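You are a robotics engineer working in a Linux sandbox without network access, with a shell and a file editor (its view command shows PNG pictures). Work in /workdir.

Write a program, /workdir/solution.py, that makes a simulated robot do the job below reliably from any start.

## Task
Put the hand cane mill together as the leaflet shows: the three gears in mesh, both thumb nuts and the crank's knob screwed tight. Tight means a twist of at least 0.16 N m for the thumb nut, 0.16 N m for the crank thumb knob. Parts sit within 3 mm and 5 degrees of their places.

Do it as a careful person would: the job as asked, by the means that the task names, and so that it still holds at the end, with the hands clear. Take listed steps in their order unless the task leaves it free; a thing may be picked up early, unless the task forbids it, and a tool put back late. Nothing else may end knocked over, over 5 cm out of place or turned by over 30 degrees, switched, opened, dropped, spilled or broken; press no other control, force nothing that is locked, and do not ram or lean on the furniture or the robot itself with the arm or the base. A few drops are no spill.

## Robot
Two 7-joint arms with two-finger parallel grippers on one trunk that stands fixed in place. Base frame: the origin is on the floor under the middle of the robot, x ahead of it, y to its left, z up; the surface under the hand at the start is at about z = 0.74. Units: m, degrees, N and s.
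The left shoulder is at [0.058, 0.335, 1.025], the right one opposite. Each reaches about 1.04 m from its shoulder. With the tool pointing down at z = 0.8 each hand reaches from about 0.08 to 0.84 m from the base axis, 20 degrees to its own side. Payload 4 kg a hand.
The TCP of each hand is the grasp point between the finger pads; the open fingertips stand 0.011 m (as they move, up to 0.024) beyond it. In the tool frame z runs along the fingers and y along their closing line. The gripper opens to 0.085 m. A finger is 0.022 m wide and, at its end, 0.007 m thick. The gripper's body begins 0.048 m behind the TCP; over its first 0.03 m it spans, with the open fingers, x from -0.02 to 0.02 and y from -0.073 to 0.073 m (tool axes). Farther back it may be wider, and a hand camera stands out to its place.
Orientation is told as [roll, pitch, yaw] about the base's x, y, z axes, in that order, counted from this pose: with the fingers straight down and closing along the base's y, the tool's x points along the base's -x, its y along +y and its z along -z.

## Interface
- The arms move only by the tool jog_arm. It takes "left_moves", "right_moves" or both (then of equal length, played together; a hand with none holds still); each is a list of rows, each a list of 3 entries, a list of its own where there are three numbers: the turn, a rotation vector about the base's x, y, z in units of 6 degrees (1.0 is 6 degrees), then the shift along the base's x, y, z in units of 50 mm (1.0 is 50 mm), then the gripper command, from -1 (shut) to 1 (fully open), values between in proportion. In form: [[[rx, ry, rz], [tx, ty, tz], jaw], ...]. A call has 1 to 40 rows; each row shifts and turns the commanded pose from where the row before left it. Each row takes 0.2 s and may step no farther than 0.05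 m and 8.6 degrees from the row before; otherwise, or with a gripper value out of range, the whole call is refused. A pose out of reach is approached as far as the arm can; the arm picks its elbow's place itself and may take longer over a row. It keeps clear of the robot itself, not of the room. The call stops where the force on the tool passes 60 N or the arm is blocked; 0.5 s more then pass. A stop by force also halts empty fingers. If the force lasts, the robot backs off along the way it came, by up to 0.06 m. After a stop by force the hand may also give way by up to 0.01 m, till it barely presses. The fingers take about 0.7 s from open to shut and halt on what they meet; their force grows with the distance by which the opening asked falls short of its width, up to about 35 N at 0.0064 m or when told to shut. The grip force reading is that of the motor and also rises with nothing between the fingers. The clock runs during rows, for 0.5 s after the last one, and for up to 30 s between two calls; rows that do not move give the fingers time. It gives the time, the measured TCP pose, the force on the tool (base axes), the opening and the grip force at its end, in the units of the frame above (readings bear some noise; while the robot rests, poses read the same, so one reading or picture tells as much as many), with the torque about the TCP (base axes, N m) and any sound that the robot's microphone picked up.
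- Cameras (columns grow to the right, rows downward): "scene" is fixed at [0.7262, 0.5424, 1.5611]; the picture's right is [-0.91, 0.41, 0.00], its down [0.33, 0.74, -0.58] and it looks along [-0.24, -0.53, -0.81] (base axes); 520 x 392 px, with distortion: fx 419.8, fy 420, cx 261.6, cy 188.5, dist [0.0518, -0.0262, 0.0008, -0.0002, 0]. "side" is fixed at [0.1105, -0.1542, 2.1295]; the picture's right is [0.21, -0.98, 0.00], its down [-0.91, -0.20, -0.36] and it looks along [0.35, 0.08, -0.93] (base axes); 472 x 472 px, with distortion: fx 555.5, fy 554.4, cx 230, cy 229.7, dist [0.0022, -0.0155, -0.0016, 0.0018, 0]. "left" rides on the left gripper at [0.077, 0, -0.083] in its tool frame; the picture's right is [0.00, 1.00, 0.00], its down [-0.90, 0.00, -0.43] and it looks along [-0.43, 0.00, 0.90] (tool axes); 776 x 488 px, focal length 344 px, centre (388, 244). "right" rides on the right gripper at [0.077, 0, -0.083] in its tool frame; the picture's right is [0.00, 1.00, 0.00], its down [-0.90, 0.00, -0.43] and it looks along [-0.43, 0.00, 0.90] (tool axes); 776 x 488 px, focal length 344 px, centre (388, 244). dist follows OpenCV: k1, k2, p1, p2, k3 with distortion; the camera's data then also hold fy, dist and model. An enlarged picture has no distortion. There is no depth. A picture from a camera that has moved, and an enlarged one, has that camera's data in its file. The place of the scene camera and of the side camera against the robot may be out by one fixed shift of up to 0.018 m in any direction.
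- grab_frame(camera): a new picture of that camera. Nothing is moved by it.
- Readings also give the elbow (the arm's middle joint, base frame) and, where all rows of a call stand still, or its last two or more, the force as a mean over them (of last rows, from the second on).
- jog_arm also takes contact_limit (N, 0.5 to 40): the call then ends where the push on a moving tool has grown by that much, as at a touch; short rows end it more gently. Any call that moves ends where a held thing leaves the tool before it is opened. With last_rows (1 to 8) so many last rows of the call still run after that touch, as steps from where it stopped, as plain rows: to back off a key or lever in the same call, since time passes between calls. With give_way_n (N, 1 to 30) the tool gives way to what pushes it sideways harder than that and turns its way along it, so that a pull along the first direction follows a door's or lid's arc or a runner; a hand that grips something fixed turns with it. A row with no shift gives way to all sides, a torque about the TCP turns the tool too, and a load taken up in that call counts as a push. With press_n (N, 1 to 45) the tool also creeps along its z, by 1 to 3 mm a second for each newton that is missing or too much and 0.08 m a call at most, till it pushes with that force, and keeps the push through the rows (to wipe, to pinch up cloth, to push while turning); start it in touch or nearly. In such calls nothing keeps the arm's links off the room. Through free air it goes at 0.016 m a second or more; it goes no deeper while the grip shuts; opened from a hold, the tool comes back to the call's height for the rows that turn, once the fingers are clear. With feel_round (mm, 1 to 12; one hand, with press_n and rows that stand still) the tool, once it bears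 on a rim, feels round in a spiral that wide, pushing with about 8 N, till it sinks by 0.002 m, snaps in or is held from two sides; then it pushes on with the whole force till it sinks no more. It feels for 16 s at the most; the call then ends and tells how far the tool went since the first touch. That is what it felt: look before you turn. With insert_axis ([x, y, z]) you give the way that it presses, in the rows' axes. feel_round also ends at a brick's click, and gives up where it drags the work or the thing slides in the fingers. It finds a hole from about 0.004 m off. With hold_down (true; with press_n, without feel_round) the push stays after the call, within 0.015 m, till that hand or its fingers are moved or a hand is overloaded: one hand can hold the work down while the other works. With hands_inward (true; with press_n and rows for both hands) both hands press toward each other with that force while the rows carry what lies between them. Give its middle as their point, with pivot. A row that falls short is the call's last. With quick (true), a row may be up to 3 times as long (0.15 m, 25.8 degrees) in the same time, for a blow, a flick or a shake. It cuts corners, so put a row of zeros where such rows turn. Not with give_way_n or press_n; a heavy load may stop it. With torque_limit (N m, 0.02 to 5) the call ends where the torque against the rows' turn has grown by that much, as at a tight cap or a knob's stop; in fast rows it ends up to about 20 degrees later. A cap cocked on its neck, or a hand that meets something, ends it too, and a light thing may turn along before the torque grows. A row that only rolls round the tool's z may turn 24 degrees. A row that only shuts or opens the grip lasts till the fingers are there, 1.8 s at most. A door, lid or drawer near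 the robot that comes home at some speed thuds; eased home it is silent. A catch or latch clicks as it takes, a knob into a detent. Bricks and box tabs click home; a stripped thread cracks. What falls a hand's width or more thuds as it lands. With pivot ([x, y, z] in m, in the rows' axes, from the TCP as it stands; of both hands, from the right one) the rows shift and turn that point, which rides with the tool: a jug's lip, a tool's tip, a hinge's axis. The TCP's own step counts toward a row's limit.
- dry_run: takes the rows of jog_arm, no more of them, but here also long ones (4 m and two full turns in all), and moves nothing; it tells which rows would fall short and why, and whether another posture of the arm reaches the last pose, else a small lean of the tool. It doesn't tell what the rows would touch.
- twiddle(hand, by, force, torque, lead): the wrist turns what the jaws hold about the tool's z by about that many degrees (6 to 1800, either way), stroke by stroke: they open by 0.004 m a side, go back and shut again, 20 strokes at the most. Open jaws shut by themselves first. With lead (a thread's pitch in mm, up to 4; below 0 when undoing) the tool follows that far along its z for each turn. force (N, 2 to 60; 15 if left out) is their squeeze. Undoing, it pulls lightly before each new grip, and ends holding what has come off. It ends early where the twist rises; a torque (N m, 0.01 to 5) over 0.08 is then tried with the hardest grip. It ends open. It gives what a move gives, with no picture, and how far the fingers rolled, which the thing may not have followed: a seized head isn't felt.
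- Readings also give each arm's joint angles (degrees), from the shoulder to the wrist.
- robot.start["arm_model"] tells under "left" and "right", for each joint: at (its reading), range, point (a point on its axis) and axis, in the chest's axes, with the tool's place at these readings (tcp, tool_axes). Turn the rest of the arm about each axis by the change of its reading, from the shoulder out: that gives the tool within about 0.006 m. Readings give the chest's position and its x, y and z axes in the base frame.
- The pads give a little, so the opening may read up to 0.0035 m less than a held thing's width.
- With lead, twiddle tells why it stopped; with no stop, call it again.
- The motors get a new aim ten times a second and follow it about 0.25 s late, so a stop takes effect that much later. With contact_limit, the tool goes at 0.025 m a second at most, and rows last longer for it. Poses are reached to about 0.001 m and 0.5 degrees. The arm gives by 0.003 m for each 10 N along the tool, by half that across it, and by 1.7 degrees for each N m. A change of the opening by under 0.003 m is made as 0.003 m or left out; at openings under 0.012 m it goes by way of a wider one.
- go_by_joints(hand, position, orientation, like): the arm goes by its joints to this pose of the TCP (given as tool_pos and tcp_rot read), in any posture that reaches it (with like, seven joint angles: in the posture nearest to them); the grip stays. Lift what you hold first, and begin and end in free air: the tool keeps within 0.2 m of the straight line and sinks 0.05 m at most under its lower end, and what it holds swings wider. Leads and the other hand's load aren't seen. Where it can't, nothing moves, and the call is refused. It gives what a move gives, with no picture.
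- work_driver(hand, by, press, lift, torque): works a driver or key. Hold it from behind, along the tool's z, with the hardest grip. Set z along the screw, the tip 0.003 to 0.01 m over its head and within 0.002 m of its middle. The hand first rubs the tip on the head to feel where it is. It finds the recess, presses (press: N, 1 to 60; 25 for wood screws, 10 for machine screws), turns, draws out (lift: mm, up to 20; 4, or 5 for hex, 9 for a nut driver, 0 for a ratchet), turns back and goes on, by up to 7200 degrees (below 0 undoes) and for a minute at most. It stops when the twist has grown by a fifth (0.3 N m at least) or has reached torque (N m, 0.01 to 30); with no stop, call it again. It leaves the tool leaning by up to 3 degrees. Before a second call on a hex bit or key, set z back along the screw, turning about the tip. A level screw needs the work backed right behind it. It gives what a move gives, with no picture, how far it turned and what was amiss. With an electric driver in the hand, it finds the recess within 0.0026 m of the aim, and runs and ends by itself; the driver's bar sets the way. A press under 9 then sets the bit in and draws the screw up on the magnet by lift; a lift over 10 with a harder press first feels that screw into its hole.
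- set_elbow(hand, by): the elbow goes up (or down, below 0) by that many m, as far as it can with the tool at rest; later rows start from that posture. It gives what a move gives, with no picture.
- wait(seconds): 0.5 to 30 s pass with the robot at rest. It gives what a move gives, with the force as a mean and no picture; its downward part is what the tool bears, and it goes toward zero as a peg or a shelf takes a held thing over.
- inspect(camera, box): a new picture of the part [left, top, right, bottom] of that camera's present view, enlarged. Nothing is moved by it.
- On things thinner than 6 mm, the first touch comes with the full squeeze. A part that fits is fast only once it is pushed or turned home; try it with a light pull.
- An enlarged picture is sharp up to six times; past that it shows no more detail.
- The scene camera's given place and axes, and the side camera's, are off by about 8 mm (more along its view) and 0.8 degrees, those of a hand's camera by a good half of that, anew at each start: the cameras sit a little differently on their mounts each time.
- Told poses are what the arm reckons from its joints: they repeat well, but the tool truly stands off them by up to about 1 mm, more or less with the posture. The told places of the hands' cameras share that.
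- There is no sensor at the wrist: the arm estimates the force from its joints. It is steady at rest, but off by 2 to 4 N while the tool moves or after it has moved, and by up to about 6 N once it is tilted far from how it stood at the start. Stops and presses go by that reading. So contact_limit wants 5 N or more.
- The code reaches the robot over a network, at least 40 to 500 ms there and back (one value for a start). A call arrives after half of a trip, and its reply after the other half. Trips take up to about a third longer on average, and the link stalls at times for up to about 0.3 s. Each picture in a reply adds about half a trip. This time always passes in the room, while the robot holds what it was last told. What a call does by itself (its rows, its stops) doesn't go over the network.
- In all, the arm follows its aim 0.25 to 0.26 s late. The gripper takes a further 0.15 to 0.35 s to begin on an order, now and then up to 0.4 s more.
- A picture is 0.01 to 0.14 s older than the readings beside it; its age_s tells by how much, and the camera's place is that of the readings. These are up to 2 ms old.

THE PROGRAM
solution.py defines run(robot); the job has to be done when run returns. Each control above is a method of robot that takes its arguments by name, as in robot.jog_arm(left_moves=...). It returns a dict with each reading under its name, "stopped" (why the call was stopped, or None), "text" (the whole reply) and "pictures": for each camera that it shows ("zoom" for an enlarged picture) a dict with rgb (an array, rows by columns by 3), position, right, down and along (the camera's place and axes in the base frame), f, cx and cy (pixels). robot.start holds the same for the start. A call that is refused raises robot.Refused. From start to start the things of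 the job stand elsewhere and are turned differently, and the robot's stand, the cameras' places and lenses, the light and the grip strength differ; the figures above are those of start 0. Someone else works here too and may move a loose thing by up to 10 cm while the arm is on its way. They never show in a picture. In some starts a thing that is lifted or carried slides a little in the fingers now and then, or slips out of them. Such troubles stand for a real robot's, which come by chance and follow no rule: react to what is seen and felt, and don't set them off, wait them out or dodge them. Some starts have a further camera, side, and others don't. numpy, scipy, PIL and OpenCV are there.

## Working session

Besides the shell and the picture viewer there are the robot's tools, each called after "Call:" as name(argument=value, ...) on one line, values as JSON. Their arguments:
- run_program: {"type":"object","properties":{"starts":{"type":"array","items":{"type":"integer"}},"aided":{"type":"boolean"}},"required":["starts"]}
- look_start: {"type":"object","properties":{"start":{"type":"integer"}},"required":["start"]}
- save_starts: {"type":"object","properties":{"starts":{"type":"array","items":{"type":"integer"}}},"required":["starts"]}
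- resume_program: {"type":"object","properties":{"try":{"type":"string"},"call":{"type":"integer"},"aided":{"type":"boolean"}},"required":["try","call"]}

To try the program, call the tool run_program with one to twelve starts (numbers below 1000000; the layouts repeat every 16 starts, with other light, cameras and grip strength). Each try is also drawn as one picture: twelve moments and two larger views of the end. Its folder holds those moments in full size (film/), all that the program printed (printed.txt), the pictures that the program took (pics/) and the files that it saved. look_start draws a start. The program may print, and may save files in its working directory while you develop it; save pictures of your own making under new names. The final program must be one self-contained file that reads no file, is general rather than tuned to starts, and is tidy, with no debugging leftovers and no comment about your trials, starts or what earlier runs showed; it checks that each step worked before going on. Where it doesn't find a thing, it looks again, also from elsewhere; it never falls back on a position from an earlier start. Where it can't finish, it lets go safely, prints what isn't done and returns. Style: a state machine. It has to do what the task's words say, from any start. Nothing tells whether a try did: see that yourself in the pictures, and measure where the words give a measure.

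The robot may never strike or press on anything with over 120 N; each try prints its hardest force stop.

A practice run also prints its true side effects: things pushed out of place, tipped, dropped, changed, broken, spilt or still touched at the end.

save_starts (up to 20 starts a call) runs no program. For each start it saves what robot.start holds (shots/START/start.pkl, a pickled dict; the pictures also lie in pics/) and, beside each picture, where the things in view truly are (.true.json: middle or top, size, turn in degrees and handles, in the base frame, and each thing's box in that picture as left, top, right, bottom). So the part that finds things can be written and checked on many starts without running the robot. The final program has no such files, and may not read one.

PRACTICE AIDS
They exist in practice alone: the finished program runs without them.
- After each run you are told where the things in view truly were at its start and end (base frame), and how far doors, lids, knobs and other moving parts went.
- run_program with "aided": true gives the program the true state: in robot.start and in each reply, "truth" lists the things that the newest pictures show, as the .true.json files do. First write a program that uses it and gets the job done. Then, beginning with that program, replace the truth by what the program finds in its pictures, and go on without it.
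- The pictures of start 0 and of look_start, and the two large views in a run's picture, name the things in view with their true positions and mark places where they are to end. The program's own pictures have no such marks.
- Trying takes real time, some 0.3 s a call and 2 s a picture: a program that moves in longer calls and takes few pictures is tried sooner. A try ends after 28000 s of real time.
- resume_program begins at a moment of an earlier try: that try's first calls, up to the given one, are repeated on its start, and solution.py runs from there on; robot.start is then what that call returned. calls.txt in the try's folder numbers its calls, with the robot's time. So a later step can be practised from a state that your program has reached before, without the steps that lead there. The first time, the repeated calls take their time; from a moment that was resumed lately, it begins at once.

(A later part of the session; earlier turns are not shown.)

```bash
cd /workdir && cat src/00_header.py src/36_kinds.py src/40_scene.py src/42_arm.py
```

```text
"""Assembles the hand cane mill in the order of its leaflet."""

import collections
import contextlib
import copy
import enum
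import functools
import itertools

import cv2
import numpy as np
from scipy.optimize import least_squares
from scipy.spatial.transform import Rotation


# ---------------------------------------------------------------- kinds of part and the leaflet's steps

Grip = collections.namedtuple("Grip", "tool hold width cost opening")
ALL_ROUND = range(0, 360, 15)
ANY_PITCH = sorted({sign * pitch for sign in (-1, 1)
                    for pitch in (0, 5, 10, 15, 22, 30, 38, 45, 60, 75, 90, 105, 120, 135, 150, 165, 180)})[1:]
SMALL_PITCH = (0, -5, 5, -10, 10, -20, 20)
SIDEWAYS = (-105, -90, -75, -60, 60, 75, 90, 105)
SIDE_ROOM, LEAST_SIDE_ROOM = 5, 2.5
LETTING_GO = 3


def grips(point, width, depth, spins=ALL_ROUND, pitches=ANY_PITCH, rolls=(0,), cost=0):
    """Ways to pinch a part at a point, with the fingertips reaching past it by depth (mm).

    A rolled grip meets the faces askew, and the part then rights itself between the pads.
    """
    found, point = [], np.array(point) * MM
    for spin, pitch, roll in itertools.product(spins, pitches, rolls):
        R = turn_z(spin) @ turn((0, 1, 0), pitch) @ DOWN
        square = Pose(point + R[:, 2] * (depth - tip_reach(width)) * MM, R)
        tool = square.turned(turn(R[:, 0], roll), point).shifted(R[:, 2] * abs(roll) * width * MM / 115)
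        found.append(Grip(tool, square.inverse(), width, cost + 2 * abs(roll), width + 2 * SIDE_ROOM))
    return found


class Looks:
    """How a kind of part shows when it lies about.

    rests: the tilts (degrees) in which it lies on a level top; leans: further tilts, against an edge
    spins: the turns about its own axis that a search has to tell apart
    faint: whether its edges have to be picked out by its colour
    """

    def __init__(self, tint, rests, leans, spins=(0,), faint=False):
        self.tint, self.rests, self.leans, self.spins = tint, rests, leans, spins
        self.edge_tint = tint if faint else None


class Kind:
    """One kind of part.

    period: the turn about its axis after which it looks the same (0 for a round part)
    drop: from how far above its seat (mm) it may be let go
    margin: how far the hands keep away from it while it lies about (mm)
    """

    def __init__(self, name, shape, count, looks, grips, period=0, drop=0, margin=2.5, heavy=False):
        self.name, self.shape, self.count, self.looks, self.grips = name, shape, count, looks, grips
        self.period, self.drop, self.margin, self.heavy = period, drop, margin, heavy
        self.tools = Pose.stack([grip.tool for grip in grips])
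        self.holds = Pose.stack([grip.hold for grip in grips])
        self.costs = np.array([grip.cost for grip in grips], float)

    @functools.lru_cache(maxsize=None)
    def admits(self, index):
        """Whether the part leaves the opened gripper room to come to this grip."""
        grip = self.grips[index]
        skin = gripper_shape(grip.opening).skin
        if any(self.shape.distance(grip.tool.backed(d * MM)(skin)).min() < MM for d in (0, 20)):
            return False
        return self.shape.distance(grip.hold.inverse()(gripper_shape(grip.width).skin)).min() > -0.7 * MM


def roller_grips(square_middle):
    """By the square, by the neck, across the drum, or by the drum's two end faces."""
    lengthwise = Pose((0, 0, 46 * MM), turn((1, 0, 0), 90))
    by_ends = [grip._replace(tool=lengthwise @ grip.tool, hold=grip.hold @ lengthwise.inverse())
               for grip in grips((0, 0, 0), 60, -9.5, (0, 180), range(0, 360, 10), cost=16)]
    return (grips((0, 0, square_middle), 10, 7, range(0, 360, 90), cost=4) + grips((0, 0, 84), 14, 5)
            + grips((0, 0, 47), 44, 12, cost=6) + grips((0, 0, 47), 44, 7, range(0, 360, 10), SIDEWAYS, cost=12)
            + by_ends)


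RED, GREEN, ORANGE = Tint(3, 18, (0.3, 1)), Tint(138, 25, (0.3, 1)), Tint(28, 14, (0.6, 1))
BRASS, STEEL, BLACK = Tint(38, 22, (0.3, 1)), Tint(saturation=(0, 0.2), value=(0.3, 1)), Tint(value=(0, 0.33))
ROLLER_LOOKS = Looks(STEEL, (0, 90), (74, 82, 98, 106))
THUMB_LEANS = (15, 30, 45, 60, 75, 90, 120, 145, 165)

GUIDE = Kind("cane guide", guide_shape(), 1, Looks(RED, (0, 90), (60, 75, 105, 120), faint=True),
             grips((0, 0, 53), 6, 8, (0, 180)) + grips((0, 0, 48), 32, 8, (90, 270), cost=6)
             + grips((0, 0, 11), 6, 8, (0, 180), cost=15)
             + [grip for z in (31, 14, 48) for depth in (2, 0.7)
                for grip in grips((0, 0, z), 32, depth, (90, 270), cost=21 - 3 * depth + 0.2 * abs(z - 31))],
             period=180, drop=2)
BUSH = Kind("bronze bush", bush_shape(), 3, Looks(BRASS, (0, 180, 70, 90), (18, 36, 54, 112, 135, 160)),
            grips((0, 0, 15.5), 28, 6) + grips((0, 0, 15.5), 28, 2.5, cost=5) + grips((0, 0, 5.5), 20, 3.5, cost=8),
            drop=5)
SHORT_ROLLER = Kind("short roller", roller_shape(110), 2, ROLLER_LOOKS, roller_grips(100), 90, 3, 5, heavy=True)
LONG_ROLLER = Kind("long roller", roller_shape(122.5, 134), 1, ROLLER_LOOKS, roller_grips(110), 90, 3, 5, heavy=True)
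SLEEVE = Kind("spacer sleeve", sleeve_shape(), 2, Looks(BLACK, (0, 90), (70, 80)),
              grips((0, 0, 58), 18, 9) + grips((0, 0, 35), 18, 7, cost=6) + grips((0, 0, 12), 18, 9, cost=6),
              drop=12, margin=4)
BRIDGE = Kind("mill bridge", bridge_shape(), 1, Looks(GREEN, (0,), (8, 16), (0, 90, 180, 270)),
              grips((0, 0, 5), 58, 4.5, (90, 270), SMALL_PITCH, (0, -4, 4, -8, 8))
              + grips((0, 0, 5), 58, 2, (90, 270), SMALL_PITCH, (0, -4, 4), cost=10),
              period=360, drop=6)
NUT = Kind("thumb nut", thumb_shape(14.8, 8, 4, 14, 4.3), 2, Looks(STEEL, (0, 180), THUMB_LEANS),
           grips((0, 0, 9), 30, 6) + grips((0, 0, 9), 30, 2, cost=8))
GEAR = Kind("brass gear", gear_shape(), 3, Looks(BRASS, (0, 180), (14, 28, 45, 90, 145, 165), (0, 7.5, 15, 22.5)),
            grips((0, 0, 16), 22, 4.5) + grips((0, 0, 16), 22, 1, cost=8)
            + grips((0, 0, 5), 54, 4, range(0, 360, 30), cost=20),
            period=90, drop=3)
CRANK = Kind("mill crank", crank_shape(), 1, Looks(STEEL, (0,), (15, 80, 95), (90, 270)),
             grips((0, 0, 6), 24, 4.5, (90, 270), SMALL_PITCH, (0, -4, 4))
             + grips((0, 28, 7), 16, 4, (90, 270), cost=20),
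             period=360, drop=2)
KNOB = Kind("crank thumb knob", thumb_shape(15.15, 8.5, 6, 18, 3.4), 1, Looks(BLACK, (0, 180), THUMB_LEANS),
            grips((0, 0, 12), 30, 6) + grips((0, 0, 12), 30, 2, cost=8))

ROLLERS, KEYED, THREADED = [LONG_ROLLER, SHORT_ROLLER], [GEAR, CRANK], [NUT, KNOB]
FAMILIES = ([BRIDGE], [GEAR], [GUIDE], [BUSH], [SLEEVE], ROLLERS, [CRANK], [KNOB], [NUT])
KINDS = [kind for family in FAMILIES for kind in family]
SQUARES = {SHORT_ROLLER: square_shape(110), LONG_ROLLER: square_shape(122.5, 134), GEAR: gear_bore_shape()}

# seat: the part's place on the base; entry: how far above it (mm) the part first meets the mill;
# period: the turn about its axis after which the seat is the same (0 where any turn will do).
Step = collections.namedtuple("Step", "kind seat entry period")

STEPS = (
    [Step(GUIDE, SLOT, 10, 180)]
    + [Step(BUSH, at_mm(*at, -11.5), 11.5, 0) for at in HOLES]
    + [Step(kind, at_mm(*at, -8), 16, 0) for kind, at in zip((SHORT_ROLLER, SHORT_ROLLER, LONG_ROLLER), HOLES)]
    + [Step(SLEEVE, at_mm(*at, 0), 98, 0) for at in STUDS]
    + [Step(BRIDGE, at_mm(0, 0, 70), 56, 360)]
    + [Step(NUT, at_mm(*at, 80), 18, 0) for at in STUDS]
    + [Step(GEAR, at_mm(*at, 82, yaw), entry, 90) for at, yaw, entry in zip(HOLES[::-1], (0, 24.5, 5.5), (44, 20, 20))]
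    + [Step(CRANK, at_mm(*HOLES[2], 104), 22, 360), Step(KNOB, at_mm(*HOLES[2], 116), 10, 0)]
)


# ---------------------------------------------------------------- what stands where

FAR = 30 * MM

Top = collections.namedtuple("Top", "z x y")
TABLE_TOP = Top(-30, (-440, 340), (-560, 620))
BOARD_TOP = Top(-22, (-170, 149), (-400, 400))
RAIL_TOPS = Top(-14, (55, 125), (-329, -201))
BASE_TOP = Top(0, (-68, 68), (-104, 104))
BRIDGE_TOP = Top(80, (-29, 29), (-98, 98))


class Thing:
    """A shape at its place; the hands keep margin (mm) away from it."""

    def __init__(self, shape, pose, margin):
        self.shape, self.pose, self.margin = shape, pose, margin * MM

    @property
    def middle(self):
        return self.pose(self.shape.middle)

    def distance(self, P):
        """The least distance of the points from this thing, counted up to FAR."""
        hull = self.pose(self.shape.hull)
        P = P[P[:, 2] < hull[:, 2].max() + FAR]
        P = P[((P > hull.min(0) - FAR) & (P < hull.max(0) + FAR)).all(1)]
        return min(self.shape.distance(self.pose.local(P)).min(), FAR) if len(P) else FAR


class Part(Thing):
    def __init__(self, kind, pose):
        super().__init__(kind.shape, pose, kind.margin)
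        self.kind, self.step, self.tight = kind, None, False

    def trade_kinds(self, other):
        self.kind, other.kind = other.kind, self.kind
        self.shape, other.shape = self.kind.shape, other.kind.shape


def over_seat(part, seat):
    return np.hypot(*(part.pose.p - seat.p)[:2]) < 8 * MM and part.pose.tilt < 25


def crowding(P, things, least=1.0):
    """A cost for how near the points come to the things; infinite within that share of a thing's margin."""
    cost = 0.0
    for thing in things:
        margins = thing.distance(P) / thing.margin
        if margins < least:
            return np.inf
        cost += 4 * max(0.0, 3 - margins) ** 2 + 200 * max(0.0, 1 - margins)
    return cost


class Scene:
    """The base with its board and table, the parts, and whatever else is in the way."""

    def __init__(self, base):
        self.base = base
        self.table, self.board = Thing(TABLE, base, 0.7), Thing(BOARD, base, 0.7)
        self.fixed = [self.table, self.board, Thing(BASE, base, 1.0), Thing(FIXTURES, base, 1.0)]
        self.clutter, self.parts, self.vacated = [], [], []

    def things(self, *without):
        return [thing for thing in self.fixed + self.clutter + self.parts if thing not in without]

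    def loose(self, *kinds):
        return [part for part in self.parts if part.kind in kinds and part.step is None]

    def forget(self, part):
        """Note that the part is not where it was thought to be."""
        self.parts.remove(part)
        self.vacated.append(part)

    def seated(self):
        return [part for part in self.parts if part.step is not None]

    def seated_at(self, step):
        return next((part for part in self.parts if part.step is step), None)

    def roller_under(self, seat):
        rollers = [part for part in self.seated() if part.kind in ROLLERS]
        return min(rollers, key=lambda roller: np.linalg.norm(roller.pose.p - seat.p))

    def tops(self):
        """The level tops that a part can come to lie on, in the base's frame."""
        tops = [TABLE_TOP, BOARD_TOP, RAIL_TOPS, BASE_TOP]
        return tops + [BRIDGE_TOP for part in self.seated() if part.kind is BRIDGE]

    def depth(self, P, things):
        """How deep each point lies inside the things (below 0 outside them)."""
        return -np.min([thing.shape.distance(thing.pose.local(P)) for thing in things], 0)

    def has_room(self, kind, pose):
        solid = [thing for thing in self.things() if thing.shape is not FIXTURES]
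        depth = self.depth(pose(np.vstack([kind.shape.middle, kind.shape.skin, kind.shape.flesh])), solid)
        return depth[0] < 0 and depth.max() < 4 * MM

    def missing(self, kind):
        return kind.count - sum(part.kind is kind for part in self.parts)

    def without(self, part):
        scene = copy.copy(self)
        scene.parts = [other for other in self.parts if other is not part]
        return scene

    def mill(self):
        """The base with all that sits on it, in the base's frame."""
        return Assembly([(BASE, Pose())]
                        + [(part.shape, self.base.inverse() @ part.pose) for part in self.seated()])

    def occluders(self, *without):
        return [(thing.shape, thing.pose) for thing in self.things(self.table, self.board, *without)]


# ---------------------------------------------------------------- the arms

class Trouble(Exception):
    """A step did not go as it should."""


class NoWay(Trouble):
    """An arm can't get where it should."""


class Link:
    """The robot, with its latest readings."""

    def __init__(self, robot):
        self.robot, self.reading = robot, dict(robot.start)

    def call(self, control, **arguments):
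        try:
            reply = getattr(self.robot, control)(**arguments)
        except self.robot.Refused as refusal:
            raise Trouble(f"{control} was refused: {refusal}")
        self.reading.update(reply)
        DEV.called(control, arguments, reply)  #DEV
        return reply


def between(start, goal, shares, extra_roll=0):
    """Poses on the straight way to goal: the tool's axis swings over while the tool rolls about it."""
    swing = shortest_turn(start.axis, goal.axis)
    roll = Pose(R=(swing @ start.R).T @ goal.R).yaw + extra_roll
    swings = Rotation.from_rotvec(np.outer(shares, rotvec(swing)), degrees=True).as_matrix()
    rolls = Rotation.from_rotvec(np.outer(shares, UP * roll), degrees=True).as_matrix()
    return Pose(start.p + np.outer(shares, goal.p - start.p), swings @ start.R @ rolls)


def leg(start, goal, shift=0.045, degrees=8.0, extra_roll=0, eased=True):
    """The poses of a straight move, no farther apart than shift and degrees."""
    probe = between(start, goal, [0.0, 0.1], extra_roll)
    distance, angle = (10 * value for value in probe[0].gap(probe[1]))
    count = int(np.ceil(max(distance / shift, angle / degrees, 1e-3) * (1.55 if eased else 1)))
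    shares = np.arange(1, count + 1) / count
    path = between(start, goal, shares * shares * (3 - 2 * shares) if eased else shares, extra_roll)
    return [path[k] for k in range(count)]


class Arm:
    """One arm with its gripper and its camera."""

    def __init__(self, link, name):
        self.link, self.name, self.side = link, name, 1 if name == "left" else -1
        start, model = link.reading, link.reading["arm_model"][name]
        chest = Pose(start["chest position"], np.transpose(start["chest axes"]))
        shoulder, elbow, wrist, tcp = chest([*model["point"][1::2], model["tcp"]])
        self.shoulder = shoulder
        self.upper, self.fore, self.hand = np.linalg.norm(np.diff([shoulder, elbow, wrist, tcp], axis=0), axis=1)
        self.mount = Mount()
        self.lens = View(start["pictures"][name], self.mount)
        self.eye = self.pose.inverse() @ self.lens.told
        self.aim, self.opening = self.pose, FULL_OPENING
        self.load = self.hold = self.other = None
        self.span, self.shunned, self.bias = 0, [], np.zeros(3)

    def read(self, what):
        return np.array(self.link.reading[f"{self.name}_{what}"], float)

    @property
    def pose(self):
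        R = Rotation.from_euler("xyz", self.read("tcp_rot"), degrees=True).as_matrix()
        return Pose(self.read("tool_pos"), R @ DOWN)

    @property
    def width(self):
        return int(np.clip(np.round(self.read("gripper_width") / MM), 0, FULL_OPENING))

    @property
    def body(self):
        return Thing(gripper_shape(self.width), self.pose, 2.5)

    @property
    def pinching(self):
        """Whether the jaws are shut on something as wide as expected."""
        return self.opening == 0 and -4.5 < self.width - self.span < 2.5

    # ---- reach

    def posture(self, tool):
        """With the elbow up and out: the reach to spare (m), the upper arm's lean, the wrist's swivel, bend and roll."""
        reach = tool.p - tool.axis * self.hand - self.shoulder
        length, along = np.linalg.norm(reach, axis=-1, keepdims=True), unit(reach)
        outward = np.array([0, 0.2 * self.side, 1])
        elbow_hinge = unit(np.cross(outward, along))
        cosine = np.clip((self.fore ** 2 + length ** 2 - self.upper ** 2) / (2 * self.fore * length), -1, 1)
        forearm = along * cosine - np.cross(along, elbow_hinge) * np.sqrt(1 - cosine ** 2)
        hinge = np.cross(forearm, tool.axis)
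        roll = np.degrees(np.arctan2(-dot(hinge, tool.R[..., 0]), -dot(hinge, tool.R[..., 1])))
        return (self.upper + self.fore - length[..., 0], angle_between(reach - forearm * self.fore, UP),
                angle_between(hinge, elbow_hinge), angle_between(forearm, tool.axis), roll)

    def strain(self, tool):
        """A cost for how hard the arm finds these tool poses; infinite where it can't take them."""
        spare, lean, swivel, bend, roll = self.posture(tool)
        cost = (40 * np.maximum(1 - spare / 0.035, 0) ** 2 + 0.03 * np.abs(roll)
                + 0.4 * np.maximum(np.abs(roll) - 100, 0) + np.maximum(35 - bend, 0)
                + np.maximum(bend - 103, 0) + 0.3 * np.maximum(swivel - 80, 0) + 1.5 * np.maximum(20 - lean, 0))
        for pose in self.shunned:
            alike = (np.linalg.norm(tool.p - pose.p, axis=-1) < 0.1) & ((tool.R * pose.R).sum((-1, -2)) > 2.96)
            cost = cost + 40 * alike
        able = ((spare > 0.004) & (spare < 0.42) & (np.abs(roll) < 152) & (swivel < 125)
                & (bend > 18) & (bend < 113) & (lean > 5))
        return np.where(able, cost, np.inf)

    def unwinding(self, start, goal):
        """The full turns of roll to add on the way to goal, so that the wrist stays in its range."""
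        rolls = self.posture(between(start, goal, np.linspace(0, 1, 25)))[-1]
        first = rolls[0] + 360 * np.round((self.side * self.read("joint angles")[6] - rolls[0]) / 360)
        return 360 * np.round((rolls[-1] - first - wrap(np.diff(rolls)).sum()) / 360)

    # ---- moving

    def rows(self, poses):
        jaw = float(2 * self.opening / FULL_OPENING - 1)
        return {f"{self.name}_moves": [[(rotvec(b.R @ a.R.T) / 6).tolist(), ((b.p - a.p) / 0.05).tolist(), jaw]
                                       for a, b in zip([self.aim] + poses, poses)]}

    def can_follow(self, poses):
        stride = int(np.ceil(len(poses) / 39))
        return not any("fall short" in key for key in self.link.call("dry_run", **self.rows(poses[::-stride][::-1])))

    def track(self, aim=None):
        """Keep count of the commanded pose: the one aimed at, drawn toward the one that was reached."""
        on_course = aim is not None and aim.gap(self.pose)[0] < 1.6 * MM and aim.gap(self.pose)[1] < 1
        self.aim = between(aim, self.pose, [0.35])[0] if on_course else self.pose
        if self.load:
            self.load.pose = self.pose @ self.hold

    def play(self, poses, **options):
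        """Run through the poses, and return why the arm stopped, if it did."""
        for k in range(0, len(poses), 40):
            stopped = self.link.call("jog_arm", **self.rows(poses[k:k + 40]), **options)["stopped"]
            if stopped or "press_n" in options or "give_way_n" in options:
                self.track()
            elif k + 40 < len(poses):
                self.aim = poses[k + 39]
            else:
                self.track(poses[-1])
            if stopped:
                return stopped
        return None

    def follow(self, poses):
        """Run through the poses and come to rest."""
        stopped = self.play(poses + poses[-1:] * 2)
        if stopped and self.load is None and "left the tool" in stopped:
            nearest = int(np.argmin([pose.gap(self.pose) @ np.array([1, MM]) for pose in poses]))
            stopped = self.play(leg(self.aim, poses[nearest]) + poses[nearest:] + poses[-1:])
        if stopped:
            raise Trouble(f"the {self.name} arm was stopped: {stopped}")

    def move(self, goal, shift=0.03):
        self.follow(leg(self.aim, goal, shift))

    def settle(self, goal, point, tolerance, tries=3):
        """Bring the tool to goal, until a point that rides with it is that near its place sideways."""
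        for _ in range(tries):
            self.move(goal, 0.015)
            if np.hypot(*(point - self.pose(goal.local(point)))[:2]) < tolerance:
                break

    def feel(self, goal, newtons):
        """Move straight toward goal, and tell whether a touch ended the move."""
        stopped = self.play(leg(self.aim, goal, 0.005, 3.0, eased=False) + [goal] * 2, contact_limit=newtons)
        if stopped and self.load and "left the tool" in stopped:
            raise Trouble(f"the {self.load.kind.name} left the fingers")
        return bool(stopped)

    def press(self, newtons, rows=5, **options):
        """Push straight down with this force."""
        self.play([self.aim] * rows, press_n=newtons, insert_axis=[0, 0, -1], **options)

    def unfold(self):
        """If the shoulder has swung through its dead point, take the same pose with it swung back."""
        first, second, third, *rest = self.read("joint angles").tolist()
        if second < 0:
            self.link.call("go_by_joints", hand=self.name, position=self.read("tool_pos").tolist(),
                           orientation=self.read("tcp_rot").tolist(),
                           like=[wrap(first + 180), -second, wrap(third + 180), *rest])
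            self.track()

    def set_jaws(self, opening):
        self.opening = min(opening, FULL_OPENING)
        self.play([self.aim])

    def twiddle(self, degrees, torque):
        """Screw down what lies between the jaws, and tell whether the twist rose to the torque."""
        self.load = None
        reply = self.link.call("twiddle", hand=self.name, by=degrees, torque=torque, lead=THREAD_PITCH)
        self.opening = self.width
        self.track()
        return "twist" in (reply["stopped"] or "")

    # ---- looking

    def look(self, centre=None, radius=None):
        """A picture of the hand's camera: all of it, or enlarged about a ball."""
        if centre is None:
            picture = self.link.call("grab_frame", camera=self.name)["pictures"][self.name]
        else:
            picture = self.link.call("inspect", camera=self.name, box=self.box(centre, radius))["pictures"]["zoom"]
        view = View(picture, self.mount, [(fingers_shape(self.width), self.pose), (self.other.body.shape, self.other.pose)])
        view.told.p = self.pose(self.eye.p)
        return view

    def box(self, centre, radius):
        lens = self.lens
        x, y, depth = (self.pose @ self.eye @ self.mount.error).local(centre)
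        depth = max(depth, 0.03)
        share = np.clip(2 * lens.f * radius * np.hypot(depth, y) / depth ** 2 / lens.size[1], 1 / 6, 1)
        size = lens.size * share
        corner = np.clip(lens.centre + lens.f * np.array([x, y]) / depth - size / 2, 0, lens.size - size)
        return [float(value) for value in (*corner, *(corner + size))]
```

```bash
cd /workdir && cat src/44_planning.py src/46_looking.py
```

```text
# ---------------------------------------------------------------- planning moves and grips

STANDOFF = 80 * MM
HOVER = 12 * MM
PASSING_COST = 45
REGRIPPING_COST = 300

Placing = collections.namedtuple("Placing", "cost tool drop")
Taking = collections.namedtuple("Taking", "cost arm part grip")
Meeting = collections.namedtuple("Meeting", "cost grip pose")
NOWHERE = Placing(np.inf, None, 0)


def swept(width, poses):
    return np.vstack([pose(gripper_shape(min(width, FULL_OPENING)).skin) for pose in poses])


def lean_cost(tool):
    lean = angle_between(tool.axis, -UP)
    return np.where(lean < 70, 0.5 * lean + 1.5 * np.maximum(lean - 40, 0), np.inf)


def cheapest(bounds, evaluate, limit=np.inf, tries=400):
    """The best result of evaluate(index), trying the lowest bounds first while they can still win."""
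    best = None
    for index in np.argsort(bounds)[:tries]:
        if bounds[index] >= limit:
            break
        result = evaluate(int(index))
        if result and result.cost < limit:
            best, limit = result, result.cost
    return best


def within_reach(arm, tool):
    """The tool pose, drawn level toward the shoulder as far as the reach asks for."""
    inward = unit((arm.shoulder - tool.p) * [1, 1, 0])
    for _ in range(40):
        if arm.posture(tool)[0] > 0.01:
            break
        tool = tool.shifted(0.005 * inward)
    return tool


def routes(scene, arm, goal):
    """Free ways to the goal, the lowest first: up, across and down again."""
    start, things = arm.aim, scene.things(arm.load) + [arm.other.body]
    skin = gripper_shape(arm.width).skin
    if arm.load:
        skin = np.vstack([skin, arm.hold(arm.load.shape.skin)])

    def room(a, b, extra_roll=0):
        P = np.vstack([pose(skin) for pose in leg(a, b, 0.015, 6.0, extra_roll, eased=False)])
        return min(thing.distance(P) for thing in things)

    def via(tool, height):
        return within_reach(arm, tool.raised(max(height - tool.p[2], 0)))

    low, high = sorted((start.p[2], goal.p[2]))
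    for height in [low, *np.arange(max(low + 0.02, high - 0.06), high + 0.3, 0.025)]:
        first, second = (start, goal) if height == low else (via(start, height), via(goal, height))
        extra_roll = arm.unwinding(first, second)
        if room(first, second, extra_roll) > 20 * MM and min(room(start, first), room(second, goal)) > 0:
            pace = (0.035, 7.0) if arm.load else (0.045, 8.0)
            yield leg(start, first, *pace) + leg(first, second, *pace, extra_roll) + leg(second, goal, *pace)


def travel(scene, arm, goal):
    distance, angle = arm.pose.gap(goal)
    if distance < 8 * MM and angle < 3:
        return arm.move(goal)
    for path in itertools.islice(routes(scene, arm, goal), 3):
        if arm.can_follow(path):
            return arm.follow(path)
    arm.shunned.append(goal)
    raise NoWay(f"the {arm.name} arm finds no way there")


def viewpoints(arm, target, distances, leans, aside=0.0):
    """Tool poses that aim the camera at the target, with the lean of the line of sight."""
    cameras = []
    for distance, lean, heading, roll in itertools.product(distances, leans, range(0, 360, 30), range(0, 360, 30)):
        if lean > 0 or heading == 0:
            R = turn(turn_z(heading)[1], lean) @ DOWN @ turn_z(roll)
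            cameras.append(Pose(target - R[:, 2] * distance, R @ turn((1, 0, 0), -aside)))
    return Pose.stack(cameras) @ arm.eye.inverse()


class Planner:
    """Finds the grips and tool poses that bring a part to its seat."""

    def __init__(self, scene, step):
        self.scene, self.step, self.kind = scene, step, step.kind
        self.seats = Pose.stack([(scene.base @ step.seat).spun(a) for a in range(0, 360, step.period or 15)])
        self.checked = {}

    # ---- placing

    def placing_strain(self, arm, tools):
        cost = lean_cost(tools) + np.maximum(arm.strain(tools), arm.strain(tools.raised(self.step.entry * MM + HOVER)))
        return cost + self.step_cost(tools)

    def step_cost(self, tools):
        if self.kind in THREADED:
            lean = angle_between(tools.axis, -UP)
            return np.where(lean < 8, 4 * lean, np.inf)
        return 0

    def placing_room(self, part, tool, width):
        """The cost of the crowding at the seat, and from how high the part has to be let go."""
        key = width, tuple(np.round(tool.p * 2000)), tuple(np.round(tool.R[:, 1:].ravel() * 100))
        if key not in self.checked:
            options = []
            for drop in sorted({0, self.kind.drop / 2, self.kind.drop}):
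                low = tool.raised(drop * MM)
                down = swept(width, [low.raised(h * self.step.entry * MM) for h in (0, 0.3, 0.6, 1)])
                away = swept(width + 2 * LETTING_GO, [low.backed(d * STANDOFF) for d in (0, 0.2, 0.5, 1)])
                options.append((crowding(np.vstack([down, away]), self.scene.things(part)) + drop, drop))
                if options[-1][0] < drop + 3:
                    break
            self.checked[key] = min(options)
        return self.checked[key]

    def placing(self, arm, part, hold, width, limit=np.inf, near=None):
        """The best way for this arm to seat the part as it holds it."""
        tools = self.seats @ hold.inverse()
        strains = self.placing_strain(arm, tools)
        if near is not None:
            strains = strains + 0.3 * angle_between(tools.R[..., 0], near.R[:, 0])

        def evaluate(k):
            cost, drop = self.placing_room(part, tools[k], width)
            return Placing(strains[k] + cost, tools[k], drop * MM)

        return cheapest(strains, evaluate, limit) or NOWHERE

    def placing_bounds(self, arm):
        if (arm, "bounds") not in self.checked:
            tools = self.seats[:, None] @ self.kind.holds.inverse()
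            self.checked[arm, "bounds"] = self.placing_strain(arm, tools).min(0)
        return self.checked[arm, "bounds"]

    # ---- taking

    def taking_bounds(self, arm, part):
        tools = part.pose @ self.kind.tools
        strains = [arm.strain(pose) for pose in (tools, tools.backed(STANDOFF), tools.raised(30 * MM))]
        return self.kind.costs + lean_cost(tools) + np.max(strains, 0) + self.sag(part.pose @ self.kind.tools, part.pose)

    def sag(self, tools, poses):
        """A cost for how hard a heavy part's weight twists it about the closing line."""
        if not self.kind.heavy:
            return 0
        lever = (poses @ at_mm(z=47)).p - (tools @ at_mm(z=12)).p
        return 2500 * np.maximum(np.abs(dot(np.cross(lever, UP), tools.R[..., 1])) - 0.008, 0)

    def taking(self, arm, part, index, cost):
        """The grip with its crowding added to the cost, the jaws opened less where room is short."""
        if not self.kind.admits(index):
            return Taking(np.inf, arm, part, None)
        grip, things, options = self.kind.grips[index], self.scene.things(part), []
        tool = part.pose @ grip.tool
        up = swept(grip.width, [tool.raised(h * MM) for h in (0, 15, 35)])
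        for room, penalty in ((SIDE_ROOM, 0), (LEAST_SIDE_ROOM, 25)):
            if not options or options[0].cost > cost + penalty:
                grip = grip._replace(opening=int(grip.width + 2 * room))
                toward = swept(grip.opening, [tool.backed(d * STANDOFF) for d in (0, 0.2, 0.5, 1)])
                options.append(Taking(cost + penalty + crowding(np.vstack([toward, up]), things, 0.2), arm, part, grip))
        return min(options, key=lambda option: option.cost)

    def direct(self, arm, part, limit):
        """The best grip with which this arm both takes and seats the part."""
        bounds = self.taking_bounds(arm, part)

        def evaluate(k):
            grip = self.kind.grips[k]
            cost = bounds[k] + self.placing(arm, part, grip.hold, grip.width, limit - bounds[k]).cost
            return cost < limit and self.taking(arm, part, k, cost)

        return cheapest(bounds + self.placing_bounds(arm), evaluate, limit, 1500)

    # ---- passing a part from hand to hand

    def final_grips(self, arm, part):
        """The grips with which this arm can seat the part, with their costs, the best first."""
        if arm not in self.checked:
            bounds, found = self.kind.costs + self.placing_bounds(arm), []
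            for k in np.argsort(bounds)[:min(np.isfinite(bounds).sum(), 500)]:
                grip = self.kind.grips[k]
                cost = grip.cost + self.placing(arm, part, grip.hold, grip.width).cost
                if np.isfinite(cost) and self.kind.admits(int(k)):
                    found.append((cost, grip))
            self.checked[arm] = sorted(found, key=lambda entry: entry[0])
        return self.checked[arm]

    def meeting(self, giver, part, hold, width, limit=np.inf):
        """Where and how the other hand best takes the part from the giver."""
        held_by = Thing(gripper_shape(width), hold.inverse(), 2.0)
        opened = Thing(gripper_shape(min(width + 2 * LETTING_GO, FULL_OPENING)), hold.inverse(), 2.0)
        options = self.final_grips(giver.other, part)

        def evaluate(k):
            cost, grip = options[k]
            toward = swept(grip.opening, [grip.tool.backed(d * STANDOFF) for d in (0, 0.3, 1)])
            cost += crowding(toward, [held_by])
            if cost < limit:
                cost += crowding(swept(grip.width, [grip.tool]), [opened])
            place = cost < limit and self.meeting_place(giver, part, hold, width, grip)
            return place and Meeting(cost + place.cost, grip, place.pose)

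        return cheapest([cost for cost, _ in options], evaluate, limit)

    def meeting_place(self, giver, part, hold, width, grip):
        tools = meeting_tools(giver.side).shifted(self.scene.base.p * [1, 0, 1])
        poses = tools @ hold
        takers = poses @ grip.tool
        costs = 100 * (tools.p[:, 2] - self.scene.base.p[2]) + self.sag(tools, poses) + self.sag(takers, poses)
        for arm, stack in ((giver, tools), (giver.other, takers)):
            costs = costs + np.maximum(arm.strain(stack), arm.strain(stack.backed(STANDOFF)))
            costs = costs + 0.5 * np.maximum(angle_between(stack.axis, -UP) - 75, 0)

        def evaluate(k):
            P = np.vstack([swept(w, [tool, tool.backed(STANDOFF)])
                           for w, tool in ((width, tools[k]), (grip.opening, takers[k]))]
                          + [poses[k](part.shape.skin)])
            free = all(thing.distance(P) > 25 * MM for thing in self.scene.things(part))
            return free and Meeting(costs[k] - 10, grip, poses[k])

        return cheapest(costs - 10, evaluate, tries=40)

    def relayed(self, arm, part, limit):
        """The best grip with which this arm takes the part to pass it on."""
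        options = limit > PASSING_COST and self.final_grips(arm.other, part)
        if not options:
            return None
        bounds = self.taking_bounds(arm, part) + PASSING_COST
        takings = [self.taking(arm, part, int(k), bounds[k]) for k in np.argsort(bounds)[:300]
                   if bounds[k] + options[0][0] < limit]

        def evaluate(k):
            cost, _, _, grip = takings[k]
            meeting = self.meeting(arm, part, grip.hold, grip.width, limit - cost)
            return meeting and Taking(cost + meeting.cost, arm, part, grip)

        return cheapest([taking.cost + options[0][0] + 10 for taking in takings], evaluate, limit, 14)

    def anyhow(self, arm, part, limit):
        """The best grip with which this arm takes the part to set it down in a better place."""
        bounds = self.taking_bounds(arm, part) + REGRIPPING_COST
        return cheapest(bounds, lambda k: self.taking(arm, part, k, bounds[k]), limit)

    def best_taking(self, arms, parts):
        best = None
        for plan, part, arm in itertools.product((self.direct, self.relayed, self.anyhow), parts, arms):
            best = plan(arm, part, best.cost if best else 3 * REGRIPPING_COST) or best
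        return best


def in_the_way(scene, arms, step, part):
    """The loose part that keeps the hands from this one, if there is one."""
    def distance(other):
        return np.linalg.norm(other.middle - part.middle)

    for other in sorted(scene.without(part).loose(*KINDS), key=distance)[:4]:
        planner = Planner(scene.without(other), step)
        if any(planner.anyhow(arm, part, 2 * REGRIPPING_COST) for arm in arms):
            return other
    return None


def setting_down(scene, arm):
    """A tool pose that rests the arm's load on a free place, upright if that can be."""
    part, kind = arm.load, arm.load.kind
    x, y = np.meshgrid(np.arange(-270, -90, 30), np.arange(-300, 360, 30))
    spots = np.column_stack([x.ravel(), y.ravel(), np.where(x.ravel() > BOARD_TOP.x[0], BOARD_TOP.z, TABLE_TOP.z)])
    spots = scene.base(spots[np.abs(spots[:, 0] - BOARD_TOP.x[0]) > kind.shape.radius / MM + 5] * MM)
    upper = [thing for thing in scene.things(part) if thing not in (scene.table, scene.board)]
    room = -scene.depth(spots + UP * 10 * MM, upper) - kind.shape.radius
    spots, room = spots[room > 15 * MM], room[room > 15 * MM]
    rests = [attitudes(kind, tilt)[0].spun(spin) for tilt in kind.looks.rests
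             for spin in (range(0, 360, 30) if tilt % 180 and kind.period != 180 else (0,))]
    penalties = np.repeat([40 * (rest.tilt > 1) for rest in rests] + [150], 12)
    rests = [at_mm(yaw=yaw) @ rest for rest in rests + [resting(kind.shape, part.pose.R)] for yaw in range(0, 360, 30)]
    tools = Pose.stack(rests) @ arm.hold.inverse()
    tools = Pose(tools.p + spots[:, None], np.broadcast_to(tools.R, (len(spots), *tools.R.shape)))
    costs = (lean_cost(tools) + np.maximum(arm.strain(tools), arm.strain(tools.backed(STANDOFF)))
             + penalties + 600 * np.maximum(0.08 - room, 0)[:, None] + 60 * np.abs(spots[:, 1:2] - scene.base.p[1]))

    def evaluate(k):
        tool = tools[np.unravel_index(k, costs.shape)]
        P = swept(arm.span + 2 * LETTING_GO, [tool.backed(d * STANDOFF) for d in (0, 0.5, 1)])
        cost = min(crowding(P + UP * drop * MM, scene.things(part)) + 10 * drop for drop in (0, 3, 8))
        return Placing(costs.flat[k] + cost, tool, 0)

    return cheapest(costs.ravel(), evaluate, tries=1500) or NOWHERE


def pressing(scene, arm, bush, top):
    """A tool pose that sets the shut fingertips flat on the top of a bush."""
    tools = Pose.stack([Pose(top, turn_z(yaw) @ turn((0, 1, 0), pitch) @ DOWN).backed(tip_reach(0) * MM)
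                        for yaw in ALL_ROUND for pitch in (0, 4, -4)])
    bounds = (20 * lean_cost(tools) + np.maximum(arm.strain(tools), arm.strain(tools.backed(STANDOFF)))
              + 0.05 * angle_between(tools.R[..., 0], arm.pose.R[:, 0]))

    def evaluate(k):
        P = swept(0, [tools[k].raised(d * STANDOFF) for d in (0, 0.2, 0.5)])
        return Placing(bounds[k] + crowding(P, scene.things(bush)), tools[k], 0)

    return cheapest(bounds, evaluate) or NOWHERE


def peeking(arm, tool, target):
    """The tool pose, moved aside as far as its camera needs to see the target past the load."""
    P = Pose(target)(Rod(10, -12, 8).skin(5 * MM))

    def cost(pose):
        eye, blockers = pose(arm.eye.p), [(arm.load.shape, pose @ arm.hold), (fingers_shape(arm.width), pose)]
        hidden = np.any([shape.hides(place.local(P), place.local(eye)) for shape, place in blockers], 0)
        return 100 * hidden.mean() + 200 * tool.gap(pose)[0] + min(arm.strain(pose), 1000) / 4

    asides = itertools.product((0, -30), (0, 25, -25, 50, -50))
    return min((within_reach(arm, tool.shifted(tool.R[:, :2] @ aside * [MM, MM, 0])) for aside in asides), key=cost)


def steadying(scene, arm, crank, knob_seat):
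    """A tool pose that pinches the crank's counterweight, clear of the hand that turns the knob."""
    options = grips((*COUNTERWEIGHT, 14), 31, 7, pitches=(-90, -80, -70, -60, 60, 70, 80, 90))
    tools = crank.pose @ Pose.stack([grip.tool for grip in options])
    things = scene.things(crank) + [Thing(TURNING_HAND, knob_seat, 6)]
    across = 0.5 * np.abs(angle_between(tools.R[..., 1], crank.pose.R[:, 1]) - 90)
    bounds = across + np.maximum(arm.strain(tools), arm.strain(tools.backed(STANDOFF)))

    def evaluate(k):
        P = swept(31 + 2 * SIDE_ROOM, [tools[k].backed(d * STANDOFF) for d in (0, 0.3, 1)])
        return Placing(bounds[k] + crowding(P, things), tools[k], 0)

    return cheapest(bounds, evaluate) or NOWHERE


@functools.lru_cache(maxsize=None)
def meeting_tools(side):
    """Poses in which a hand may hold a part out to the other, before the base and above its top."""
    spots = list(itertools.product((-0.22, -0.15), (-0.08, 0.04), (0.11, 0.16, 0.22)))
    turns = [turn_z(side * heading) @ turn((1, 0, 0), -side * lean) @ DOWN @ turn_z(roll)
             for heading in (0, 30) for lean in range(0, 91, 15) for roll in range(0, 360, 30)]
    return Pose.stack([Pose(spot, R) for spot in spots for R in turns])


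# ---------------------------------------------------------------- looking at a part closely

RESTING = stiffness((4, 4, 0.3), (0.15, 0.15, 10))
OFFERED = stiffness(2, (1, 1, 3))


def refit(part, view, others, offered):
    """The pose of a part that lies about or is held out by the other hand, near where it is thought to be."""
    spins = (0, -4, 4, -8, 8) if part.kind.period else (0,)
    known, across = (OFFERED, view.camera.p - part.middle) if offered else (RESTING, UP)
    return align(part.shape, [part.pose.spun(spin) for spin in spins], [view.tinted(part.kind.looks.edge_tint)],
                 6 * MM, known, 3, others, across)


def refit_square(roller, shift, view, others):
    """A seated roller's pose, by the square end of its shaft."""
    shape, known = SQUARES[roller.kind], stiffness((0.6, 0.6, 0.4), (0.1, 0.1, 10))
    fits = [fit_pose(shape, roller.pose.shifted(shift).spun(spin), [view], known, 1.0, others)
            for spin in range(0, 90, 10)]
    return max(fits, key=lambda fit: fit.support)


def refit_held(part, tool, view):
    """The pose of a part between the pads: as it was, unless the picture shows that it slid or swung."""
    view, closing = view.tinted(part.kind.looks.edge_tint), tool.R[:, 1]
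    across = unit(np.cross(closing, part.pose.axis + 0.1 * tool.axis))
    axes = np.column_stack([across, closing, np.cross(across, closing)])
    same = fit_pose(part.shape, part.pose, [view], stiffness((0.5, 0.3, 0.5), (0.3, 0.5, 1.5), axes), 0.6)
    pinch = tool((0, 0, 0.01))
    poses = [part.pose.turned(turn(closing, swing), pinch) for swing in range(-24, 25, 2)]
    shifts = grid_shifts(12 * MM, MM) @ axes[:, [0, 2, 1]].T
    edges = EdgeMap(view, np.linalg.norm(part.middle - view.camera.p), 0.5 * MM)
    fits = [fit_pose(part.shape, pose, [view], stiffness((2, 0.5, 2), (1, 3, 5), axes), 1.0)
            for _, pose in best_placings([edges], part.shape, poses, shifts, 3, 2 * MM)]
    moved = max(fits, key=lambda fit: fit.support)
    DEV.log('   held same', same.support, same.count, (same.pose.p - part.pose.p) @ tool.R * 1000, rotvec(same.pose.R @ part.pose.R.T) @ tool.R, 'moved', moved.support, moved.count, (moved.pose.p - part.pose.p) @ tool.R * 1000, rotvec(moved.pose.R @ part.pose.R.T) @ tool.R)  #DEV
    return moved if moved.support > same.support + 0.08 else same


def sitting(scene, part, seat, entry, views):
    """How the part sits on the mill: in its seat, unless the views clearly show it higher."""
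    mill, others, aligned = scene.mill(), scene.occluders(part), []
    for view in views:
        fit = fit_pose(mill, scene.base, [view], stiffness((0.8, 0.8, 0.5), 0.03), 1.2, [(part.shape, seat)])
        aligned.append(view.shifted(scene.base.p - fit.pose.p).tinted(part.kind.looks.edge_tint))
    known = stiffness((0.4, 0.4, 0.8), (0.7, 0.7, 5))
    home, *higher = [fit_pose(part.shape, seat.raised(height * MM), aligned, known, 1.0, others)
                     for height in np.arange(0, min(entry, 24) + 3, 3)]
    best = max(higher, key=lambda fit: fit.support)
    DEV.log('sitting', home.support, home.count, (home.pose.p - seat.p) * 1000, 'yaw', home.pose.yaw, 'higher', best.support, (best.pose.p - seat.p) * 1000); [DEV.show('check', v, [(part.shape, home.pose)], others) for v in aligned]  #DEV
    return best if best.support > 1.12 * home.support + 0.02 else home
```

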